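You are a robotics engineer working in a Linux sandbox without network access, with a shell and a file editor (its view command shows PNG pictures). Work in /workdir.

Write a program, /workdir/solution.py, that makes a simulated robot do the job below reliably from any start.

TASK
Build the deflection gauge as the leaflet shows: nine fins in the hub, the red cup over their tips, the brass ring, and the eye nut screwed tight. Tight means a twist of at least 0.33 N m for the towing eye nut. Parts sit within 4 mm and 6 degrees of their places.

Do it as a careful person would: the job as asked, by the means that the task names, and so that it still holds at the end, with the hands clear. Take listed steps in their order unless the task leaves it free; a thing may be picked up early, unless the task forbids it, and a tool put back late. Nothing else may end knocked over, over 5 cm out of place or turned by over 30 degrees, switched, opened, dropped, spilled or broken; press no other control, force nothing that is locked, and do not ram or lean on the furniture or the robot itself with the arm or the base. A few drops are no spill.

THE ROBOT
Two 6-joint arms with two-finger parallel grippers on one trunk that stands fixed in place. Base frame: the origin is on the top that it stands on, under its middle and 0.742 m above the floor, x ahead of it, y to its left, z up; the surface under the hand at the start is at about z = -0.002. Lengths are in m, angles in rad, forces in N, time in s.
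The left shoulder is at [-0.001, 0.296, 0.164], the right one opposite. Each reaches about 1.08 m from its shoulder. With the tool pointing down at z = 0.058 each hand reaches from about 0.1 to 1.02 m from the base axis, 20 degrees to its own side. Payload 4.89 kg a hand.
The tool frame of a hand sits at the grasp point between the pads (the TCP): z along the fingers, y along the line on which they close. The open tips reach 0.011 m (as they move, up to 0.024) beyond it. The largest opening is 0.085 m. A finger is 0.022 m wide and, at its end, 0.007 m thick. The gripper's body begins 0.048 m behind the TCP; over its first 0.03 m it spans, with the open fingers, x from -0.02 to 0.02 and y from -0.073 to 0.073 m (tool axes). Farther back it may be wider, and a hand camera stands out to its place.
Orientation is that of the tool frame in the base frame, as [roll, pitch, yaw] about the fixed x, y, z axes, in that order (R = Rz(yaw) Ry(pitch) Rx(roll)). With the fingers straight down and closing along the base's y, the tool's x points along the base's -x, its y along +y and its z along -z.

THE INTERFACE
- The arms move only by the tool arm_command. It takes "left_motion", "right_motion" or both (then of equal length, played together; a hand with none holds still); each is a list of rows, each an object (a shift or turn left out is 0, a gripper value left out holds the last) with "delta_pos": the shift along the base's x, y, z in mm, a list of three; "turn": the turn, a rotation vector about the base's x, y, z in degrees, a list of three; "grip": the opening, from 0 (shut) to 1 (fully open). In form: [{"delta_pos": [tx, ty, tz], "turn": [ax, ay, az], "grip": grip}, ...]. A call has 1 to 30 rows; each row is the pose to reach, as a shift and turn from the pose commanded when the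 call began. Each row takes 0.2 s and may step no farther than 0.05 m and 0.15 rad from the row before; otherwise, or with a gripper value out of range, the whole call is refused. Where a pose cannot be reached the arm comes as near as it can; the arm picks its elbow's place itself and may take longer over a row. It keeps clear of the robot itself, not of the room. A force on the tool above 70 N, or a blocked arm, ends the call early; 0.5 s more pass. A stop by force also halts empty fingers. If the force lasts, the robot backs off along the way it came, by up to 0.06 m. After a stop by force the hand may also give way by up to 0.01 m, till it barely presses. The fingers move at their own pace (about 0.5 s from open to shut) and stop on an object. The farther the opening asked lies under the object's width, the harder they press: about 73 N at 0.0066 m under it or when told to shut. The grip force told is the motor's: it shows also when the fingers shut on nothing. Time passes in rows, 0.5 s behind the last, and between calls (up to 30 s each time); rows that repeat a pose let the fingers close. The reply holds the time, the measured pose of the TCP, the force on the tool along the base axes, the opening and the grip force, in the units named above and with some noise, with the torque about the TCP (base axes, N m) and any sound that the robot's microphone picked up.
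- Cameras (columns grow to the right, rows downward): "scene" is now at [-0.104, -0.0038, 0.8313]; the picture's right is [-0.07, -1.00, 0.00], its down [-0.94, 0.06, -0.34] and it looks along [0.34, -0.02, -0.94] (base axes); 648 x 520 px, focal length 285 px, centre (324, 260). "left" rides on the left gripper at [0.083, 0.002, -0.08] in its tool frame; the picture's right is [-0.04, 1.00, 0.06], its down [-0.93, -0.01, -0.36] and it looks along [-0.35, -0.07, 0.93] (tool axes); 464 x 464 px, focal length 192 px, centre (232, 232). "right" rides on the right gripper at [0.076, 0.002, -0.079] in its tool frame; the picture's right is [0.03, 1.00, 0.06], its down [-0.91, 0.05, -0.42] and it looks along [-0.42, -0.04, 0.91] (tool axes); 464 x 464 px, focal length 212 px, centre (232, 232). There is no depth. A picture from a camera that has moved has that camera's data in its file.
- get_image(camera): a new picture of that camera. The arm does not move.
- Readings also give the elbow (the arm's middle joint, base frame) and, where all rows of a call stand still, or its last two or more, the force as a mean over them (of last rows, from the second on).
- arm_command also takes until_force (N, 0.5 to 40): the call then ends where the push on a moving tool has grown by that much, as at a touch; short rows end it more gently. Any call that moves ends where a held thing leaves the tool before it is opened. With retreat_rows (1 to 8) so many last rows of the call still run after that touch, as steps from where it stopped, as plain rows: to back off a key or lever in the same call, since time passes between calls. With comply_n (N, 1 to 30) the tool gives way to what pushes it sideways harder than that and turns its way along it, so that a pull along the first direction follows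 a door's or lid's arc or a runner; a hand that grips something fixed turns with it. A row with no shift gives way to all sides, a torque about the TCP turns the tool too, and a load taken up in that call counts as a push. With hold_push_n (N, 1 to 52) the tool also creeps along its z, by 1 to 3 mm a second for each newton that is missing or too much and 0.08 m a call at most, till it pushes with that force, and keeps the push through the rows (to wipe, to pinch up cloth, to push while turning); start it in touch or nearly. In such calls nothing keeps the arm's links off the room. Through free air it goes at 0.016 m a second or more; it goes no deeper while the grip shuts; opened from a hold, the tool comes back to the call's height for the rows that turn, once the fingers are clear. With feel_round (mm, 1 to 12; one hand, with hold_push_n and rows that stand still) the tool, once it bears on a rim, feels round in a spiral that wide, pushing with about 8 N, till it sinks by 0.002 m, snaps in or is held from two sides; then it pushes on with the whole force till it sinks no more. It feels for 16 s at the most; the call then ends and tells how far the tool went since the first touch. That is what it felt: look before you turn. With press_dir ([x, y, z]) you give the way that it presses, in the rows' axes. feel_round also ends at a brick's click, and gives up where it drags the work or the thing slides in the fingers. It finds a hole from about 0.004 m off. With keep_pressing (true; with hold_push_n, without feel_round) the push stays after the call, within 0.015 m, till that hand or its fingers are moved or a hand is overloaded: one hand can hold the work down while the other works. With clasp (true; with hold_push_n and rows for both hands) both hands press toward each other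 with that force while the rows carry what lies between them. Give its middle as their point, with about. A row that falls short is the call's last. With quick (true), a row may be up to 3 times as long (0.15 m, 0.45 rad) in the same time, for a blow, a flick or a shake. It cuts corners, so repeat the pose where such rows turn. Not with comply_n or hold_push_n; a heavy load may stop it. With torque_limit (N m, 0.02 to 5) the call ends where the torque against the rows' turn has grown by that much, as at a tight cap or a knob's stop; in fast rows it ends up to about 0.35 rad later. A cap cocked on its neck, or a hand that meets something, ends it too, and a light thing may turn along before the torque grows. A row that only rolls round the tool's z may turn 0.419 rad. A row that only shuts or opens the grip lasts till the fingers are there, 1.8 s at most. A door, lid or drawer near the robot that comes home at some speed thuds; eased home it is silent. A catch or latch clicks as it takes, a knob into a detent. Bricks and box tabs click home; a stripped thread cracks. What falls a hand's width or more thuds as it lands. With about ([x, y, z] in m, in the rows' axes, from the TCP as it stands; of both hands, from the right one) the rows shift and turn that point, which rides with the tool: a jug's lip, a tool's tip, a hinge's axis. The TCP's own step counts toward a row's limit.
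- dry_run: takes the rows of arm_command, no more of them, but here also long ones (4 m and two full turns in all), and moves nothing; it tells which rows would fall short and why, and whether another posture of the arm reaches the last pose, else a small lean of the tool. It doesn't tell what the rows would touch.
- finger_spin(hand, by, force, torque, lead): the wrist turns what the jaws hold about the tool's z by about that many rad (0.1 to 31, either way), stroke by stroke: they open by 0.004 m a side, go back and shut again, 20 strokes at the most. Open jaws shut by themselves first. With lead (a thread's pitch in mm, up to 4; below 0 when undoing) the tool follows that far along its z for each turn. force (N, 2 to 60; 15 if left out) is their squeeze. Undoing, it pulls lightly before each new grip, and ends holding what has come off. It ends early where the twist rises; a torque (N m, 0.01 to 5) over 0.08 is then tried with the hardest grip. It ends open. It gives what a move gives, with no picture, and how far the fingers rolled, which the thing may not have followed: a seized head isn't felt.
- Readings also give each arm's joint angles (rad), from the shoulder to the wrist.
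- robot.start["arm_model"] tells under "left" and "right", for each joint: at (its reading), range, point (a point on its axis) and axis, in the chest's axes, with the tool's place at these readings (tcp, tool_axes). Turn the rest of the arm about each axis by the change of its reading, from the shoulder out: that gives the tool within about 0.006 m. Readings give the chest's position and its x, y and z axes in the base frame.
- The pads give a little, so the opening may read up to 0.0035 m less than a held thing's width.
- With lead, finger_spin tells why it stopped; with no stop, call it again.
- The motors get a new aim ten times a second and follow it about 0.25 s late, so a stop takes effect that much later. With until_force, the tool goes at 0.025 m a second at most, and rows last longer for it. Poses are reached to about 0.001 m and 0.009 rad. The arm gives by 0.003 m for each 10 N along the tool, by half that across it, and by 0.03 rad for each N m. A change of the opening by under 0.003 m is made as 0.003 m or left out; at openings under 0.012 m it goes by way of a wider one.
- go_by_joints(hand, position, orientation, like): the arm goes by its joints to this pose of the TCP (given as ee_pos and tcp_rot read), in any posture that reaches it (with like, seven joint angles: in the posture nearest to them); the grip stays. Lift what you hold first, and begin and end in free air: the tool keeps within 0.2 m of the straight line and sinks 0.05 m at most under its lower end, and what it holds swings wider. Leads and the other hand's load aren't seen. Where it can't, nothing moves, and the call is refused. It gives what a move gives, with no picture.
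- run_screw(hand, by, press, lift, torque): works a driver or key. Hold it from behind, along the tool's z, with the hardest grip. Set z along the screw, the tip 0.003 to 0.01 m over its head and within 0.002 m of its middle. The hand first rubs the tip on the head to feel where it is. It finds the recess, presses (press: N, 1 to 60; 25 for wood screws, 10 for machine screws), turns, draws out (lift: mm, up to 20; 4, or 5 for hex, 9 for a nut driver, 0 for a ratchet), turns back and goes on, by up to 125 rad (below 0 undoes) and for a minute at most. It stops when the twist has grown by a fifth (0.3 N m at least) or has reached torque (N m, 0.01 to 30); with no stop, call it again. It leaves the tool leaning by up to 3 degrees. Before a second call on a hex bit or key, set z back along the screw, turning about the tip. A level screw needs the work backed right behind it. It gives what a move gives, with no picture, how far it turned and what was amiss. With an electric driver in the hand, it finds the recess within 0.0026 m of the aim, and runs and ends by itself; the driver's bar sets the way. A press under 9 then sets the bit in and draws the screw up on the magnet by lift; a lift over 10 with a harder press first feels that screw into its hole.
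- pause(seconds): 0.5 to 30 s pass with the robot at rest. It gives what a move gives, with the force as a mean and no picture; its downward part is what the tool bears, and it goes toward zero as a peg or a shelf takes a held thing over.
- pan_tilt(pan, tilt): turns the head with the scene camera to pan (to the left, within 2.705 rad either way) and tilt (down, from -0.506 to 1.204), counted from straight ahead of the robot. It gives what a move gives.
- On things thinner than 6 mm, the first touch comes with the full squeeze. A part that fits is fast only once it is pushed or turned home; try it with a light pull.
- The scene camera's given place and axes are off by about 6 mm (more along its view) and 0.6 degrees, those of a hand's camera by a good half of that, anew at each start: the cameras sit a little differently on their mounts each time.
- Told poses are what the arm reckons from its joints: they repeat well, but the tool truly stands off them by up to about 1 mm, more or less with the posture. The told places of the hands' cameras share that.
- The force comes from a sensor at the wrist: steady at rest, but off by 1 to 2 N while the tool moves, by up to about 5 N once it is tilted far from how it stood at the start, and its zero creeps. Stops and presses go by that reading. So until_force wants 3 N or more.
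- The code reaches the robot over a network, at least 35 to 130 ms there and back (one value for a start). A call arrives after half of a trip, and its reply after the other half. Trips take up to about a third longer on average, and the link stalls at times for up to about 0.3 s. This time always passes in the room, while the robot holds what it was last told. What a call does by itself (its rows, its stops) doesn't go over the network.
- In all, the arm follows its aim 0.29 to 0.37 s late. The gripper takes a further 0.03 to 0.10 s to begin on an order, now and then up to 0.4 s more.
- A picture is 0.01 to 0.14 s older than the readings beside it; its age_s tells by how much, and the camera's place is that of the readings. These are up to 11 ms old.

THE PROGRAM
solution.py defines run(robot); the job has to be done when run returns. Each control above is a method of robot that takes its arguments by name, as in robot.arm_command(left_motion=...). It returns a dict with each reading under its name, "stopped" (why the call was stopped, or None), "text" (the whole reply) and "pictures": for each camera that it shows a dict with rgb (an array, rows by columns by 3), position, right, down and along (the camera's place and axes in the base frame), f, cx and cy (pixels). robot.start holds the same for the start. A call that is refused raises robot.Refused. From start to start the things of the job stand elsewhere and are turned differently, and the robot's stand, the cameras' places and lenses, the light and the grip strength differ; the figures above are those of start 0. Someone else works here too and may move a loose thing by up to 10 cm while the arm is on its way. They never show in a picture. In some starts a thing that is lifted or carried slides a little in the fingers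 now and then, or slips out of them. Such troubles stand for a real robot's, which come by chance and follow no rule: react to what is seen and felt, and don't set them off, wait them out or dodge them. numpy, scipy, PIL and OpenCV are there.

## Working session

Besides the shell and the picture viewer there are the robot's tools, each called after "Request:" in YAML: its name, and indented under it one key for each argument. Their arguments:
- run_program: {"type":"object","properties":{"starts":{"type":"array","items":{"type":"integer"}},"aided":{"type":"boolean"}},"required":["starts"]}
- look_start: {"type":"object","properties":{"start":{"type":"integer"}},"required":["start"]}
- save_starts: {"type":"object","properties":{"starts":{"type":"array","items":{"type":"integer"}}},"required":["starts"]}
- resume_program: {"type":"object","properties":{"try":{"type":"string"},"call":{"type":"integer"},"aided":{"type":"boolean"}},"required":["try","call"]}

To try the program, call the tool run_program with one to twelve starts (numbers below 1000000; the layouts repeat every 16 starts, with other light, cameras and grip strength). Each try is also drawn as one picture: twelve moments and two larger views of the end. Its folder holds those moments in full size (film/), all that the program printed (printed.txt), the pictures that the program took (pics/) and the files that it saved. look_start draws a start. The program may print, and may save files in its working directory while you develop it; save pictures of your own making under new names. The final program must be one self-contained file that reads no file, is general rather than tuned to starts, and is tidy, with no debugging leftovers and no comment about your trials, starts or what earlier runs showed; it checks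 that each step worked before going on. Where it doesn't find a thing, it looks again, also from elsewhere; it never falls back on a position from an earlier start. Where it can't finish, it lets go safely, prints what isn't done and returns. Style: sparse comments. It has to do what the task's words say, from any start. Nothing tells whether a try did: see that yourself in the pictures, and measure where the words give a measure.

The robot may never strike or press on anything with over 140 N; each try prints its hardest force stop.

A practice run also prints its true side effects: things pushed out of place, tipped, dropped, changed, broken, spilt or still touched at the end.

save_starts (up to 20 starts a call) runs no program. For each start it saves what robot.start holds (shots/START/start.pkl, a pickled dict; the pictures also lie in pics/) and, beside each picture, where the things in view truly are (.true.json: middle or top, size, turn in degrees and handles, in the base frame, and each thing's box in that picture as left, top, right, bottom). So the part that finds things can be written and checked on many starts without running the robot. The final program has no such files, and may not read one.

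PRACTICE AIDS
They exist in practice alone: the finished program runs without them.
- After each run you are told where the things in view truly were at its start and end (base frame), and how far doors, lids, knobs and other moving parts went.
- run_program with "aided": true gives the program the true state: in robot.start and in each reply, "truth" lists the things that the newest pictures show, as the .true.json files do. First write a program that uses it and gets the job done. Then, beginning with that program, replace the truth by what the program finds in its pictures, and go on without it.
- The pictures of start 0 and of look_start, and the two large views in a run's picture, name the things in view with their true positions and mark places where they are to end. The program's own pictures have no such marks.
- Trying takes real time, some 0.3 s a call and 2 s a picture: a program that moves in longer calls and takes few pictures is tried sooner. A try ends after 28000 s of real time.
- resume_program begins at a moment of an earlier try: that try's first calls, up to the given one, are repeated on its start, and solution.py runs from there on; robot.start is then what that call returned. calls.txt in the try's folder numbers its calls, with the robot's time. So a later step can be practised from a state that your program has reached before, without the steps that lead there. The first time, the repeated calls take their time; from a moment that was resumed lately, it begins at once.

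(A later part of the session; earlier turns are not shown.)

```bash
cd /workdir && cat src/g_arm.py src/h_cell.py
```

```text
# ---------------------------------------------------------------- moving the arms

HIGH = 0.35


class Mishap(Exception):
    """A step that went wrong; another attempt may mend it."""


def eased(hand, a, b):
    """Calls' worth of tool poses that lead from one posture to another, each ending at rest."""
    count = 2
    while count < 29:
        t = np.linspace(0, 1, count + 1)[:, None]
        poses = chain(hand, a + (b - a) * (0.4 * t + 0.6 * t * t * (3 - 2 * t)))[1]
        excess = np.max([np.divide(gap(A, B), (0.046, 0.14)) for A, B in zip(poses, poses[1:])])
        if excess <= 1:
            if max(gap(poses[0], T)[1] for T in poses) > 2.8:
                break
            return [list(poses[1:])]
        count = max(count + 1, int(count * excess))
    return eased(hand, a, (a + b) / 2) + eased(hand, (a + b) / 2, b)


class Arm:
    CAMERA, GAZE = np.array([0.08, 0, -0.08]), unit((-0.2, 0, 1))

    def __init__(self, cell, hand):
        self.cell, self.hand = cell, hand
        self.mount, self.seating = np.eye(4), True
        self.load = self.hold = self.least_width = None

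    @property
    def other(self):
        return self.cell.arms[OTHER[self.hand]]

    def reads(self, name):
        return np.array(self.cell.now[f"{self.hand}_{name}"], float)

    @property
    def tool(self):
        return pose(self.reads("ee_pos"), Rotation.from_euler("xyz", self.reads("tcp_rot")).as_matrix())

    @property
    def joints(self):
        return np.delete(self.reads("joint angles"), 2)

    @property
    def width(self):
        return float(np.clip(self.reads("width"), 0, FULL_OPEN))

    @property
    def roll_left(self):
        """How far the wrist can still turn clockwise."""
        return 2.85 - self.joints[5] * MIRROR[self.hand][1]

    def balls(self, q=None):
        centres, radii = arm_balls(self.hand, self.joints if q is None else q, hand_balls(self.width))
        return np.column_stack([centres[0], radii])

    def carry(self, thing, hold=None):
        self.load, self.hold, self.least_width = thing, hold, 0.5 * self.width
        if thing:
            thing.T = self.tool @ hold

    def space(self, opening=None, skip=(), load=None, hold=None, alone=False):
        """The room for this arm; alone leaves out the other arm, which can step aside."""
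        load, hold, other = load or self.load, self.hold if hold is None else hold, self.other
        balls = hand_balls(self.width if opening is None else opening)
        if load and load not in skip:
            balls = np.vstack([balls, load.balls(hold)])
        robot = [] if alone else arm_solids(other.hand, other.joints, other.width)
        return Space(self.hand, balls, self.cell.room([load, *skip]), robot)

    def rows(self, poses, opening=None):
        start, rows, last = self.tool, [], np.zeros(3)
        for T in poses:
            vector = turn_vector(T[:3, :3] @ start[:3, :3].T)
            turns = vector + np.array([[-1], [0], [1]]) * 2 * np.pi * unit(vector)
            last = turns[np.linalg.norm(turns - last, axis=1).argmin()]
            rows.append({"delta_pos": ((T - start)[:3, 3] / MM).tolist(), "turn": np.degrees(last).tolist()})
            if opening is not None:
                rows[-1]["grip"] = float(np.clip(opening / FULL_OPEN, 0, 1))
        return {f"{self.hand}_motion": rows}

    def play(self, poses, opening=None, **options):
        """Leads the tool through poses; tells whether it got to their end without a stop."""
        self.cell.now = self.cell.robot.arm_command(**self.rows([*poses, poses[-1]], opening), **options)
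        for arm in self.cell.arms.values():
            if arm.load:
                thing, thing.T = arm.load, arm.tool @ arm.hold
                if arm.width < arm.least_width:
                    arm.carry(None)
                    self.cell.things.remove(thing)
                    self.cell.lose(thing, "slipped out of the fingers")
        return not self.cell.now["stopped"]

    def move(self, T, step=0.02, **options):
        distance, angle = gap(self.tool, T)
        return self.play(line(self.tool, T, max(step, distance / 28), max(0.1, angle / 28)), **options)

    def shift(self, by, step=0.02, **options):
        return self.move(shifted(self.tool, by), step, **options)

    def grip(self, opening):
        if abs(opening - self.width) > 0.002:
            self.play([self.tool] * 3, opening)

    def can_follow(self, way, onward):
        some = way[::-1][::int(np.ceil(len(way) / (30 - len(onward))))][::-1]
        try:
            return "every row" in self.cell.robot.dry_run(**self.rows([*some, *onward]))["text"]
        except self.cell.robot.Refused:
            return False

    def travel(self, q, onward=()):
        """Goes to a posture by a free way, if there is one and the onward poses can follow."""
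        space = self.space()
        if self.load:  # a load may slide down on the way
            lower = inverse(self.tool) @ shifted(self.load.T, -Z * 0.02)
            space.tool_balls = np.vstack([space.tool_balls, self.load.balls(lower)])
        corners = space.path(self.joints, q, self.cell.rng)
        if corners is None:
            return False
        calls = [poses for a, b in zip(corners, corners[1:]) for poses in eased(self.hand, a, b)]
        if not self.can_follow(list(itertools.chain(*calls)), onward):
            return False
        self.follow(calls)
        return True

    def rise(self):
        for height in (HIGH + 0.05, HIGH, HIGH - 0.07):
            q = joints_for(self.hand, shifted(self.tool, Z * (height - self.tool[2, 3])))
            if self.tool[2, 3] > height - 0.02 or q is not None and self.space().leeway(q) > 0.015 and self.travel(q):
                return

    def follow(self, calls):
        for poses in calls:
            if not self.play(line(self.tool, poses[0], 0.045, 0.14) + poses[1:]) or gap(self.tool, poses[-1])[0] > 0.008:
                raise Mishap(f"the {self.hand} arm was held up on its way")

    def reach(self, poses, opening=None):
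        """Goes to the first of some poses, with the other arm out of the way of them all."""
        space = self.space(opening, alone=True)
        rows = space.straight(poses)
        if rows is None or not self.can_swing(rows[0, 0]):
            return False
        if not self.other.load and not self.other.make_room(*arm_balls(self.hand, rows, space.tool_balls)):
            return False
        if not self.travel(rows[0], poses[1:] + [shifted(poses[-1], 0.003 * out) for out in spokes(4)[1:]]):
            return False
        if opening is not None:
            self.grip(opening)
        return True

    def can_swing(self, to):
        """Whether the low shoulder clears the things on the bench while the first joint turns to an angle."""
        rows = np.tile(self.joints, (int(abs(to - self.joints[0]) / 0.08) + 2, 1))
        rows[:, 0] = np.linspace(rows[0, 0], to, len(rows))
        centres, radii = arm_balls(self.hand, rows, np.zeros((0, 4)))
        gaps = (solid_distances(centres[:, :5], self.cell.room([self.load])) - radii[:5, None]).min((1, 2))
        return gaps.min() >= min(0.006, gaps[0] - 0.001)

    def make_room(self, centres, radii):
        """Steps away from where the other arm's balls will be."""
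        def clearance(q):
            return min((solid_distances(centres, arm_solids(self.hand, q, self.width)) - radii[:, None]).min(), 0.08)

        now, space = self.joints, self.space()
        if clearance(now) > 0.05:
            return True
        rests = [np.array([q1, q2, q3, q2 + q3, np.pi / 2, 0.9 * now[5]])
                 for q1 in (now[0], *np.arange(-1.2, 1.7, 0.2)) if self.can_swing(q1)
                 for q2, q3 in ((-0.6, 2.0), (-0.3, 1.5), (-0.6, 1.6), (0, 1.1), (-0.4, 1.0))]
        rests = [q for q in rests if clearance(q) > max(clearance(now) + 0.005, 0.012) and space.leeway(q) > 0.008]
        rests.sort(key=lambda q: joint_travel(q, now) - 30 * clearance(q))
        return any(self.travel(q) for q in rests[:5]) or clearance(now) > 0.012

    def picture(self):
        picture = self.cell.robot.get_image(camera=self.hand)["pictures"][self.hand]
        return View(picture, self.hand, self.mount, np.vstack([self.balls(), self.other.balls()]))

    def look(self, point, distances, merit, skip=()):
        """A view of a point from a direction of high merit, or None if there is no free place for it."""
        space, now, options = self.space(), self.joints, []
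        screens = self.cell.solids(skip) + space.robot
        for rise, out, distance in itertools.product((0.15, 0.5, 0.85, 1.2), spokes(10)[1:], distances):
            back = np.cos(rise) * out + np.sin(rise) * Z
            if merit(back) > 0 and solid_distances(point + np.arange(0.04, distance, 0.01)[:, None] * back, screens).min() > 0.008:
                for roll in spokes(8)[1:]:
                    R = axes_from(Z, -back) @ axes_from(roll, Z) @ axes_from(X, self.GAZE).T
                    q = joints_for(self.hand, pose(point + back * distance - R @ self.CAMERA, R))
                    if q is not None:
                        options.append((0.5 * joint_travel(q, now) + 4 * distance - 2 * merit(back), q))
        options.sort(key=first)
        free = (q for _, q in options if space.leeway(q) > 0.015 and self.can_swing(q[0]) and self.sees(q, point))
        return self.picture() if any(self.travel(q) for q in itertools.islice(free, 4)) else None

    def sees(self, q, point):
        eye = apply(tool_at(self.hand, q), self.CAMERA)
        rays = unit(point + spokes(4) * 0.015 - eye)
        return ball_ranges(eye, rays, np.vstack([self.balls(q), FIXED_BALLS])).min() > np.linalg.norm(point - eye)


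# ---------------------------------------------------------------- what is where

def lookout(hand, q1, out, target, roll):
    """A posture with the given first joint whose camera looks from high up toward a target."""
    ahead, side = np.array([np.cos(q1), np.sin(q1), 0]), np.array([-np.sin(q1), np.cos(q1), 0])
    wrist = (SHOULDER * (1, 1, 0) + SIDE_STEP * side + out * ahead + (HIGH + HAND) * Z) * MIRROR[hand]
    lean = np.cross(-Z, unit(target - wrist))
    z = turn(unit(lean) * min(np.arcsin(np.linalg.norm(lean)), 0.6)) @ -Z
    q = joints_for(hand, pose((*(wrist + HAND * z)[:2], HIGH), axes_from(-ahead * MIRROR[hand], z)))
    return None if q is None else np.append(q[:5], roll)


class Cell:
    """The robot and what it knows of the bench."""

    def __init__(self, robot):
        self.robot, self.now, self.rng = robot, robot.start, np.random.default_rng(0)
        self.arms = {hand: Arm(self, hand) for hand in HANDS}
        self.bench, self.things, self.missing = -0.005, [], []
        self.hub, self.fins, self.cup, self.ring, self.nut = None, [], None, None, None

    def solids(self, skip=()):
        return [solid for thing in self.things if thing not in skip for solid in thing.solids()]

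    def room(self, skip=()):
        unknown = [drum(*self.hub.T[:2, 3], 0, 0.22, 0.18)] if self.hub in self.missing else []
        return [block(pose(Z * (self.bench - 0.05)), (2, 2, 0.05))] + BOUNDS + unknown + self.solids(skip)

    def seated(self):
        return [thing for thing in self.things if thing.seat is not None]

    def group(self, thing):
        """A thing and the parts that sit on it."""
        return [thing] + (self.seated() if thing is self.hub else [])

    def whole_shape(self, thing):
        return sum((part.shape.placed(grown(inverse(thing.T) @ part.T, 1 / thing.size)) for part in self.group(thing)), Shape())

    def holder(self, thing):
        return next((arm for arm in self.arms.values() if arm.load is thing), None)

    def seats(self, part):
        """Poses on the hub where the part may go next, each with a cost."""
        if not isinstance(part, Fin):
            height = {self.cup: CUP_SEAT, self.ring: RING_SEAT, self.nut: NUT_SEAT}[part]
            return [(0.0, T) for T in spun(pose(Z * height * part.size), 16)]
        slots = [grown(seat, part.size) for seat in HUB_SEATS]
        filled = [any(fin.seat is not None and np.allclose(fin.seat, T) for fin in self.fins) for T in slots]
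        return [(0.0 if filled[k - 1] or not any(filled) else 3.0 if filled[(k + 1) % FINS] else 6.0, slots[k])
                for k in range(FINS) if not filled[k]]

    def fold(self):
        """Lifts both hands high and draws them in, without sweeping the shoulders over the bench."""
        for arm in self.arms.values():
            arm.shift(Z * max(0.0, HIGH - arm.tool[2, 3]), 0.03, opening=0.016)
        for arm in self.arms.values():
            q, usual = arm.joints, joints_for(arm.hand, arm.tool)
            folded = np.array([q[0], -0.6, 2.0, 1.4, np.pi / 2, np.clip(q[5], -2.9, 2.9)])
            if usual is not None and np.abs(usual - q).max() < 0.1 and q[0] < 1.1:
                arm.follow(eased(arm.hand, q, folded))
                continue
            for folded[0] in (q[0], min(q[0], 1.0)):
                T = tool_at(arm.hand, folded)
                self.now = self.robot.go_by_joints(
                    hand=arm.hand, position=T[:3, 3].tolist(), like=np.insert(folded, 2, 0).tolist(),
                    orientation=Rotation.from_matrix(T[:3, :3]).as_euler("xyz").tolist())

    def look_round(self, arm):
        views, q1 = [], arm.joints[0]
        rolls = np.linspace(2.6, -2.6, 7) * (1 if arm.joints[5] > 0 else -1)
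        for roll, out, y in zip(rolls, (0.25, 0.5, 0.25, 0.38, 0.25, 0.5, 0.25), (-0.25, -0.25, 0, 0.25, -0.3, 0, 0.2)):
            for more in (0, 0.04, -0.05, 0.08, -0.1):
                q = lookout(arm.hand, q1, out + more, (0.17, y, 0) * MIRROR[arm.hand], roll)
                if q is not None and abs(q[1]) < 0.7 and arm.space().leeway(np.linspace(arm.joints, q, 20)) > 0.015:
                    calls = eased(arm.hand, arm.joints, q)
                    arm.follow(calls[:-1] + [calls[-1] + calls[-1][-1:]])
                    views.append(arm.picture())
                    break
        return views

    def survey(self):
        self.fold()
        views, self.things = [], []
        for least_q1 in (-np.pi, 0.3, 0.9):
            heights = []
            for arm in self.arms.values():
                if arm.joints[0] < least_q1:
                    arm.travel(np.array([least_q1, -0.5, 1.9, 1.4, np.pi / 2, arm.joints[5]]))
                views += self.look_round(arm)
                heights.append(calibrate([view for view in views if view.hand == arm.hand], self.bench))
            self.bench = np.average([z for z, _ in heights], weights=[matches + 1 for _, matches in heights])
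            hub, leaflet = find_hub(views, self.bench), find_leaflet(views, *bare_bench(views, self.bench))
            size = hub.size if hub.score > 0.35 else 0.96
            racks = find_racks(views, self.bench, size)
            self.hub, self.fins = Hub(hub.T, size), [Fin(fit.T, size) for rack in racks for fit in rack[1:]]
            self.things = [Rack(rack[0].T, size, len(rack) - 1) for rack in racks] + self.fins
            self.things += [Leaflet(leaflet.T, leaflet.size)] * int(leaflet.score > 0.18) + [self.hub] * int(hub.score > 0.35)
            if self.hub in self.things and len(self.fins) >= FINS:
                break
        else:
            raise Mishap("the hub or some of the fins are nowhere to be seen")
        self.cup, self.ring, self.nut = (kind(pose((0.1, 0, self.bench)), size) for kind in (Cup, Ring, Nut))
        self.missing = [part for part in (self.cup, self.ring, self.nut) if not self.find(part, views, BENCH_AREA)]

    def look(self, point, distances, merit, skip=()):
        for arm in sorted(self.arms.values(), key=lambda arm: (bool(arm.load), np.linalg.norm(arm.tool[:3, 3] - point))):
            view = arm.look(point, distances, merit, skip)
            if view:
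                return view
        return None

    def look_about(self, point, count, distances, least_rise, skip=()):
        """Views of a point from several sides."""
        def merit(back):
            return min([0.8] + [np.linalg.norm(back - unit(view.eye - point)) for view in views]) * (back[2] > least_rise)

        views = []
        for _ in range(count):
            views += filter(None, [self.look(point, distances, merit, skip)])
        return views

    def find(self, thing, views, area):
        """Seeks a thing on the bench and in the free slots; tells whether it was found."""
        others = [other for other in self.things if other not in self.group(thing)]
        found = [(fit, None) for fit in find_loose(thing, self.whole_shape(thing), views, self.bench, area, others)]
        for T, seat in self.berths(thing):
            fit = Fit(thing.shape, T, thing.size, in_slot(T, thing.size, 0.02), views, np.vstack([other.faces for other in others]))
            found.append((fit.search((2, 1), 200).refine((2.5, 1.5)), seat))
        worth, (fit, seat) = max(((worth_of(entry[0], thing), entry) for entry in found), key=first, default=(0, (None, None)))
        if worth < 0.4:
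            return False
        self.put(thing, fit.T)
        thing.seat = seat
        if thing not in self.things:
            self.things.append(thing)
        return True

    def berths(self, thing):
        """Poses off the bench into which a thing may have fallen, each with its seat if that is on the hub."""
        if isinstance(thing, Fin):
            slots = [T for rack in self.things if isinstance(rack, Rack) for T in rack.slots]
            slots = [T for T in slots if all(fin is thing or gap(T, fin.T)[0] > 0.01 for fin in self.fins)]
            return [(T, None) for T in slots] + [(self.hub.T @ seat, seat) for _, seat in self.seats(thing)]
        return [(self.hub.T @ seat, seat) for _, seat in self.seats(thing)[:1]] if thing in (self.cup, self.ring) else []

    def search(self, thing):
        """Looks for a thing where it was last, then all over the bench."""
        for arm in self.arms.values():
            arm.rise()
        last, views, skip = np.append(thing.centre[:2], self.bench), [], self.group(thing)
        spots = [np.array([x, y, self.bench]) for x in (0.03, 0.26) for y in (-0.3, -0.12, 0.12, 0.3)]
        for spot in [last] + sorted(spots, key=lambda spot: np.linalg.norm(spot - last)):
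            views = views[-3:] + self.look_about(spot + Z * 0.04, 3 if spot is last else 2, (0.24, 0.32, 0.4), 0.7, skip)
            if views and self.find(thing, views, spot[:2] + [[-0.2], [0.2]]):
                close = self.look_about(thing.centre, 2, (0.18, 0.24, 0.32, 0.4), 0.7, skip)
                if close and self.find(thing, close, thing.centre[:2] + [[-0.11], [0.11]]):
                    self.missing.remove(thing)
                    return
        raise Mishap(f"the {thing.name} is nowhere to be seen")

    def put(self, thing, T):
        change = T @ inverse(thing.T)
        for part in self.group(thing):
            part.T = change @ part.T
        thing.T = T

    def blockers(self, skip):
        return np.vstack([thing.faces for thing in self.things if thing not in skip])

    def sight(self, thing, view):
        """Brings a thing's pose up to date from one close view; tells whether the thing is there."""
        if self.holder(thing):
            slack = Slack(pose(thing.centre), 0.0015, 0.03)
        elif isinstance(thing, Fin) and thing.upright:
            slack = in_slot(thing.T, thing.size, 0.02)
        else:
            slack = on_bench(pose(thing.centre), 0.003, 0.08)
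        fit = Fit(self.whole_shape(thing), thing.T, thing.size, slack, [view], self.blockers(self.group(thing)))
        if worth_of(fit.search((4, 2, 1)).refine(), thing) < 0.3:
            return False
        self.put(thing, fit.T)
        if thing is self.hub:  # the fins have play, so only the hub's own edges tell its exact place
            fit = Fit(HUB_BASE, thing.T, thing.size, on_bench(thing.T, 0.001, 0.02), [view], self.blockers([thing]))
            self.put(thing, fit.refine((2.5, 1.5)).T)
        return True

    def lose(self, thing, how="is no longer where it was"):
        thing.seat = None
        self.missing.append(thing)
        raise Mishap(f"the {thing.name} {how}")
```

```bash
cd /workdir && cat src/i_job.py
```

```text
# ---------------------------------------------------------------- the job

def way_in(T):
    """The tool's poses on its way to a grasp."""
    return [T @ pose(-Z * back) for back in (0.07, 0.045, 0.02, 0.0)]


def way_out(thing):
    """The shift that takes a thing out of its slot or off the bench."""
    return 0.05 * (thing.T[:3, 2] if thing.upright else Z)


def tightness(space, poses):
    """A cost that grows as the arm's way through the poses gets narrower or nearer to its limits."""
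    rows = space.straight(poses)
    leeway, robot_gap = (-1.0, -1.0) if rows is None else space.margins(rows)
    if leeway < 0.001:
        return np.inf
    out = np.hypot(*(chain("right", rows)[0][:, 3, :2] - SHOULDER[:2]).T).min()
    limit = np.minimum(rows - JOINT_LOW, JOINT_HIGH - rows).min()
    return np.maximum([0.01 - leeway, 0.035 - robot_gap, 0.22 - out, 0.15 - limit], 0) @ (150, 30, 20, 5)


def in_pad_plane(T):
    """What is left of a small offset in the tool's frame once the pads have shut."""
    return pose(T[:3, 3] * (1, 0, 1), turn(turn_vector(T[:3, :3]) * Y))


PITCH, TWIST = 0.00175, 0.6


class Job(Cell):
    POKES = np.array([(0, 0), (7, 0), (-7, 0), (0, 6), (0, -6), (14, 0), (-14, 0), (8, 6), (-8, -6), (8, -6), (-8, 6)]) * 1e-4

    def way_down(self, part, hold, seat):
        """The tool's poses on the way to a seat: well clear of it, just above its mouth, and home."""
        if isinstance(part, Fin):
            shifts = (0.018, 0, 0.07), (0, 0, SLOT_DEPTH * part.size + 0.005), (0, 0, 0)
        else:
            mouth = STUD_TOP * part.size - seat[2, 3]
            shifts = Z * (mouth + 0.03), Z * (mouth + 0.004), Z * 0
        return [self.hub.T @ seat @ pose(shift) @ inverse(hold) for shift in shifts]

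    def ways_to_seat(self, arm, part, hold, opening):
        space = arm.space(opening, [part], alone=True)
        loaded = arm.space(opening, [self.hub] + self.seated(), part, hold, alone=True)
        options = []
        for cost, seat in self.seats(part):
            poses = self.way_down(part, hold, seat)
            cost += tightness(space, poses)
            if cost < np.inf and tightness(loaded, poses) < np.inf:
                q = joints_for(arm.hand, poses[0])
                unwound = abs(q[5] * MIRROR[arm.hand][1] + 2.7) if part is self.nut else 0.0
                options += [(cost + unwound + 0.2 * joint_travel(q, arm.joints), seat)] * int(arm.can_swing(q[0]))
        return sorted(options, key=first)

    def ways_to_grip(self, thing, grasps, arms, lift):
        options = []
        for arm in arms:
            spaces = {opening: arm.space(opening, [thing], alone=not arm.other.load) for _, _, opening, _ in grasps}
            for grasp in grasps:
                poses = way_in(thing.T @ grasp.T)
                cost = grasp.cost + tightness(spaces[grasp.opening], poses + [shifted(poses[-1], lift)])
                if cost < np.inf:
                    q = joints_for(arm.hand, poses[0])
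                    options += [(cost + 0.3 * joint_travel(q, arm.joints), arm, thing, grasp)] * int(arm.can_swing(q[0]))
        return sorted(options, key=first)

    def take(self, arm, thing, grasp):
        """Goes over a thing, looks at it once more and shuts the fingers on it; False if there is no way to it."""
        if not arm.reach(way_in(thing.T @ grasp.T), grasp.opening):
            return False
        before, seen = thing.T, thing if thing.seat is None else self.hub
        if not self.sight(seen, arm.picture()) and arm.other.load is not thing:
            self.lose(seen)
        if gap(before @ grasp.T, thing.T @ grasp.T)[0] > 0.006:
            raise Mishap(f"the {thing.name} has shifted")
        poses = way_in(thing.T @ grasp.T)
        arm.move(poses[1], 0.01)
        if arm.move(poses[-1], 0.005, until_force=5):
            arm.grip(0.0)
            if abs(arm.width - grasp.width) < 0.0025:
                arm.carry(thing, in_pad_plane(inverse(arm.tool) @ poses[-1]) @ inverse(grasp.T))
                return True
            arm.grip(grasp.opening)
        arm.move(poses[0], 0.01)
        raise Mishap(f"the fingers did not get hold of the {thing.name}")

    def let_go(self, arm, play=0.012):
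        arm.carry(None)
        arm.grip(arm.width + play)
        arm.move(way_in(arm.tool)[0], 0.01)

    def meeting(self, giver, part, hold, opening):
        """A pose of the part in the air and a grasp with which the other hand can take it over and seat it."""
        taker, given, best = giver.other, hand_balls(opening), (np.inf, None)

        def apart(grasp):
            taking = hand_balls(grasp.opening)
            between = apply(hold @ grasp.T, taking[:, :3])[:, None] - given[:, :3]
            return (np.linalg.norm(between, axis=-1) - taking[:, 3:] - given[:, 3]).min()

        grasps = sorted((grasp for grasp in part.grasps() if apart(grasp) > 0.001), key=lambda grasp: grasp.cost)[:8]
        grasps = [grasp for grasp in grasps if self.ways_to_seat(taker, part, inverse(grasp.T), grasp.opening)]
        giving = giver.space(opening, load=part, hold=hold, alone=True)
        for grasp in itertools.islice(itertools.cycle(grasps), 300):
            a, b = inverse(hold)[:3, 2], grasp.T[:3, 2]
            R = axes_from(-Z, Y * MIRROR[giver.hand]) @ axes_from(a + b + self.rng.normal(0, 0.1, 3), a - b).T
            T = pose(self.rng.uniform((0.12, -0.25, 0.1), (0.34, 0.25, 0.42)), turn(self.rng.normal(0, 0.35, 3)) @ R)
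            poses = way_in(T @ inverse(hold))
            cost = tightness(giving, poses) + T[2, 3]
            if cost < best[0]:
                q = joints_for(giver.hand, poses[-1])
                taking = Space(taker.hand, hand_balls(grasp.opening), giving.room, arm_solids(giver.hand, q, opening)[:-2])
                cost += tightness(taking, way_in(T @ grasp.T))
                if cost < best[0]:
                    cost += 30 * max(0.0, 0.03 - min(giving.leeway(q), taking.leeway(joints_for(taker.hand, T @ grasp.T))))
                    best = min(best, (cost, (T, grasp)), key=first)
        return best[1]

    def hand_over(self, giver):
        part = giver.load
        for _ in range(4):
            meeting = self.meeting(giver, part, giver.hold, giver.width + 0.012)
            if meeting and giver.reach(way_in(meeting[0] @ inverse(giver.hold))[::-1]):
                self.measure_hold(giver, giver.picture())
                if self.take(giver.other, part, meeting[1]):
                    self.let_go(giver)
                    return giver.other
        raise Mishap(f"the {part.name} cannot be passed to the other hand")

    def fetch(self, parts):
        """Picks up one of the parts, unless one is held already, and gives the arm that can seat it."""
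        arm = next((arm for arm in self.arms.values() if arm.load in parts), None) or self.pick_up(parts)
        return arm if self.ways_to_seat(arm, arm.load, arm.hold, arm.width + 0.012) and arm.seating else self.hand_over(arm)

    def pick_up(self, parts):
        for seating in (True, False):
            options = []
            for part in parts:
                grasps = part.grasps() if seating else part.passing_grasps()
                far = 5 * min(np.linalg.norm((part.centre - self.hub.centre)[:2]), 0.2)
                for cost, arm, _, grasp in self.ways_to_grip(part, grasps, self.arms.values(), way_out(part))[:24 // len(parts) + 3]:
                    ways = self.ways_to_seat(arm, part, inverse(grasp.T), grasp.opening) if seating else [(0.0,)]
                    options += [(cost + far + way[0], arm, part, grasp) for way in ways[:1]]
            for _, arm, part, grasp in sorted(options, key=first)[:12]:
                if (seating or self.meeting(arm, part, inverse(grasp.T), grasp.opening)) and self.take(arm, part, grasp):
                    arm.seating, arm.other.seating = seating, True
                    arm.shift(way_out(part), 0.008)
                    return arm
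        raise Mishap(f"no hand can get at the {parts[0].name}")

    def slid(self, arm, view):
        """The best fit of a load that may have slid between the pads."""
        part, blockers = arm.load, self.blockers([arm.load])
        slack = Slack(arm.tool @ pose(Z * 0.006), (0.003, 0.0003 if view.hand == arm.hand else 0.001, 0.003), (0.002, 0.05, 0.002))
        fits = [Fit(part.shape, shifted(part.T, -Z * drop), part.size, slack, [view], blockers) for drop in np.arange(5) * 0.007]
        return max((fit.search().refine() for fit in fits), key=lambda fit: fit.score)

    def measure_hold(self, arm, view):
        fit = self.slid(arm, view)
        if fit.score > 0.35:
            arm.carry(arm.load, in_pad_plane(inverse(arm.tool) @ fit.T @ inverse(arm.hold)) @ arm.hold)

    def trim_hold(self, arm, view):
        """Lets the load share the errors of the view in which the hub was measured."""
        part, slack = arm.load, Slack(arm.tool, (0.0005, 0.0003, 0.0003), 0.002)
        fit = Fit(part.shape, part.T, part.size, slack, [view], self.blockers([part])).refine((2.5, 1.5))
        arm.carry(part, inverse(arm.tool) @ fit.T)

    def bring(self, arm, doubtful):
        """Takes the load over its seat and aligns it there by eye; gives the seat."""
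        part = arm.load
        if doubtful:
            across = arm.tool[:3, 1]
            view = arm.other.look(part.centre, (0.17, 0.22, 0.3), lambda back: abs(back @ across) - 0.55, [part])
            self.measure_hold(arm, view or arm.picture())
        for _, seat in self.ways_to_seat(arm, part, arm.hold, arm.width + 0.012)[:4]:
            if arm.reach(self.way_down(part, arm.hold, seat)):
                view = arm.picture()
                if not self.sight(self.hub, view):
                    self.lose(self.hub)
                if not doubtful and gap(self.slid(arm, view).T, part.T)[0] > 0.0025:
                    return self.bring(arm, True)
                self.trim_hold(arm, view)
                return seat
        raise Mishap(f"there is no free way to the hub with the {part.name}")

    def lower(self, arm, home, heights, force):
        """Lowers the tool through heights above a pose till it bears; gives the height at which it did."""
        if arm.move(shifted(home, Z * heights[0]), 0.005, until_force=4):
            arm.play([shifted(home, Z * height) for height in heights], until_force=force)
        return arm.tool[2, 3] - home[2, 3]

    def seat_part(self, parts, push_home):
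        arm = self.fetch(parts)
        for attempt in range(3):
            seat = self.bring(arm, attempt > 0)
            clear, mouth, home = self.way_down(arm.load, arm.hold, seat)
            if push_home(arm, home, mouth[2, 3] - home[2, 3], attempt):
                arm.load.seat = seat
                return arm
            arm.shift(Z * max(0.003, mouth[2, 3] - arm.tool[2, 3]), 0.005)
            arm.move(clear, 0.01)
        raise Mishap(f"the {arm.load.name} does not go into its place")

    def poke_fin(self, arm, home, mouth, attempt):
        heights = np.concatenate([mouth - MM * np.arange(10), np.linspace(mouth - 0.012, 0.003, 5), 0.002 - MM * np.arange(13)])
        for offset in self.POKES[:len(self.POKES) if attempt else 1]:
            height = self.lower(arm, shifted(home, arm.load.T[:3, :2] @ offset), heights, 3.5)
            if height < mouth - 0.011 or height > mouth:
                return abs(height) < 0.003 and bool(self.now["stopped"])
            arm.shift(Z * 0.005, 0.005)
        return False

    def slide_on(self, arm, home, mouth, _):
        """Lowers a round part over the shaft, giving way to where the shaft pushes it."""
        free, height = arm.reads("contact_force"), mouth
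        for _ in range(6):
            height = self.lower(arm, home, np.linspace(height, -0.007, int(min(height / MM + 7, 28))), 5)
            if height < 0.002 or height > mouth:
                return abs(height + 0.001) < 0.003 and bool(self.now["stopped"])
            push = (arm.reads("contact_force") - free) * (1, 1, 0)
            home, height = shifted(home, unit(push) * min(0.0003 * np.linalg.norm(push), 0.0008)), height + 0.002
            arm.shift(Z * 0.003, 0.003)
        return False

    def leave(self, arm, T):
        """Lets go of a seated part and makes sure that it stays in a pose."""
        part = arm.load
        self.let_go(arm)
        part.T = T
        if not self.sight(part, arm.picture()):
            if not any(self.sight(part, view) for view in self.look_about(part.centre, 2, (0.2, 0.28), 0.3, self.group(self.hub))):
                self.lose(part, "did not stay in its place")
        part.T = T

    def set_part(self, parts, push_home):
        arm = self.seat_part(parts, push_home)
        self.leave(arm, self.hub.T @ arm.load.seat)

    def set_fins(self, count):
        while sum(fin.seat is not None for fin in self.fins) < count:
            self.set_part([fin for fin in self.fins if fin.seat is None], self.poke_fin)

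    def set_round(self, part):
        if part.seat is None:
            self.set_part([part], self.slide_on)

    def roll(self, arm, angle, lead=PITCH, **options):
        """Turns the tool about the nut's axis; an angle over zero screws in."""
        axis, shares = self.nut.T[:3, 3], np.linspace(0, 1, int(abs(angle) / 0.115) + 3)[1:]
        return arm.play([shifted(turned_about(arm.tool, axis, -Z * angle * share), -Z * lead * angle * share / (2 * np.pi))
                         for share in shares], **options)

    def catch_thread(self, arm, home, mouth, _):
        """Sets the nut on the stud and turns it; tells whether it then holds against a light pull."""
        height, unwound = self.lower(arm, home, mouth - MM * np.arange(16), 4), arm.roll_left
        if height > mouth - 0.001 or not self.now["stopped"]:
            return False
        if all(self.roll(arm, unwound / 2, hold_push_n=6, torque_limit=0.25) for _ in range(2)):
            sunk = arm.tool[2, 3]
            arm.shift(Z * 0.006, MM, until_force=12)
            if arm.tool[2, 3] < sunk + 0.0015:
                return True
        for share in (0.5, 1.0):
            self.roll(arm, (arm.roll_left - unwound) * share)
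        return False

    def steady(self, arm):
        """Takes hold of a fin, so that the gauge cannot turn with the nut."""
        options = [way for fin in self.fins for way in self.ways_to_grip(fin, fin.steadying_grasps(), [arm], 0 * Z)]
        if not any(self.take(*option[1:]) for option in sorted(options, key=first)[:12]):
            raise Mishap("the other hand cannot get at a fin to steady the gauge")

    def regrip(self, arm):
        """Takes the nut anew, half a turn back; gives what the wrist reads without a twist."""
        arm.grip(0.06)
        self.roll(arm, -np.pi, 0.0)
        untwisted = arm.reads("moment")[2]
        arm.grip(0.0)
        return untwisted

    def pull_tight(self, arm, untwisted):
        while arm.roll_left > 0.1:
            self.roll(arm, 0.05)
            if arm.reads("moment")[2] - untwisted >= TWIST:
                return True
        return False

    def screw_nut(self):
        arm = self.holder(self.nut) if self.nut.seat is not None else self.seat_part([self.nut], self.catch_thread)
        if not arm.other.load:
            self.steady(arm.other)
        untwisted, snug = 0.0, False
        for _ in range(40):
            if arm.roll_left < 2.0:
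                untwisted = self.regrip(arm)
            if snug and self.pull_tight(arm, untwisted):
                break
            snug = not snug and not self.roll(arm, min(arm.roll_left, np.pi), torque_limit=0.2)
        else:
            raise Mishap("the eye nut does not get tight")
        if self.nut.T[2, 3] - (self.hub.T @ self.nut.seat)[2, 3] > 0.0035:
            raise Mishap("the eye nut binds above its seat")

    def stand_back(self):
        """Lets go of whatever is held, setting a loose part down first, and lifts both hands clear."""
        for arm in sorted(self.arms.values(), key=lambda arm: arm.load is not self.nut):
            if arm.load:
                self.let_go(arm, 0.03 if arm.load is self.nut else 0.012)
        for arm in self.arms.values():
            arm.rise()

    def place_hub(self):
        """Moves the hub a little if the fins and hands would have no room around it."""
        hub, size = self.hub, self.hub.size
        others = [thing for thing in self.things if thing is not hub and thing.seat is None]
        fixed = TRUNK + FEET["left"] + FEET["right"] + [s for thing in others if isinstance(thing, Leaflet) for s in thing.solids()]
        loose = [solid for thing in others for solid in thing.solids()]
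        hands = [drum(*part.centre[:2], 0, 0.15, 0.06) for part in (self.cup, self.ring, self.nut) if part in others]
        around = np.vstack([spokes(18) * out + Z * up for out, up in (
            (0.075 * size, 0.06 * size), (0.075 * size + 0.012, 0.125 * size), (0.05 * size + 0.1, 0.143 * size + 0.09),
            (0.05 * size + 0.118, 0.143 * size + 0.16))])
        base, start, options = spokes(18) * HUB_RADIUS * size + Z * 0.008, hub.T[:3, 3], []
        for place in [start, *level_grid((0.13, -0.16), (0.27, 0.161), 0.01, start[2]).reshape(-1, 3)]:
            gaps = solid_distances(np.linspace(start, place, 12)[:, None] + base, fixed + loose).min((1, 2))
            if gaps.min() >= min(gaps[0] - 0.001, 0.006):
                lack = [max(0.0, need - solid_distances(place + around, solids).min())
                        for solids, need in ((fixed, 0.025), (loose + hands, 0.012))]
                cost = 30 * lack[0] + 6 * lack[1] + 3 * max(0.0, abs(place[1]) - 0.1) + np.linalg.norm(place - start)
                options.append((cost + 0.1 * (place is not start), place - start))
        for _, shift in sorted(options, key=first)[:10]:
            if not shift.any():
                return
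            for _, arm, _, grasp in self.ways_to_grip(hub, hub.grasps(), self.arms.values(), Z * 0.01)[:30]:
                T = hub.T @ grasp.T
                poses = line(T, shifted(T, shift), 0.015) + way_in(shifted(T, shift))[::-1]
                if tightness(arm.space(grasp.opening, [hub], alone=True), poses) < 1 and self.take(arm, hub, grasp):
                    try:
                        arm.shift(Z * 0.011, 0.003)
                        arm.shift(shift, 0.005, until_force=10)
                        arm.shift(-Z * 0.02, 0.0015, until_force=15)
                    finally:
                        self.put(hub, flat_pose(*hub.T[:2, 3], start[2], yaw_of(hub.T)))
                        self.let_go(arm, 0.02)
                    return

    def attempt(self, step):
        for left in range(5, -1, -1):
            try:
                while self.missing:
                    self.search(self.missing[0])
                return step()
            except Mishap as mishap:
                if not left:
                    raise
                print(f"Trying again: {mishap}.")

    def steps(self):
        return [("making room around the hub", self.place_hub),
                *((f"fin {k}", functools.partial(self.set_fins, k)) for k in range(1, FINS + 1)),
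                ("the red cup", lambda: self.set_round(self.cup)),
                ("the brass ring", lambda: self.set_round(self.ring)),
                ("the eye nut", self.screw_nut),
                ("standing back", self.stand_back)]


def run(robot):
    job = Job(robot)
    job.survey()
    for _, step in job.steps():
        job.attempt(step)
```

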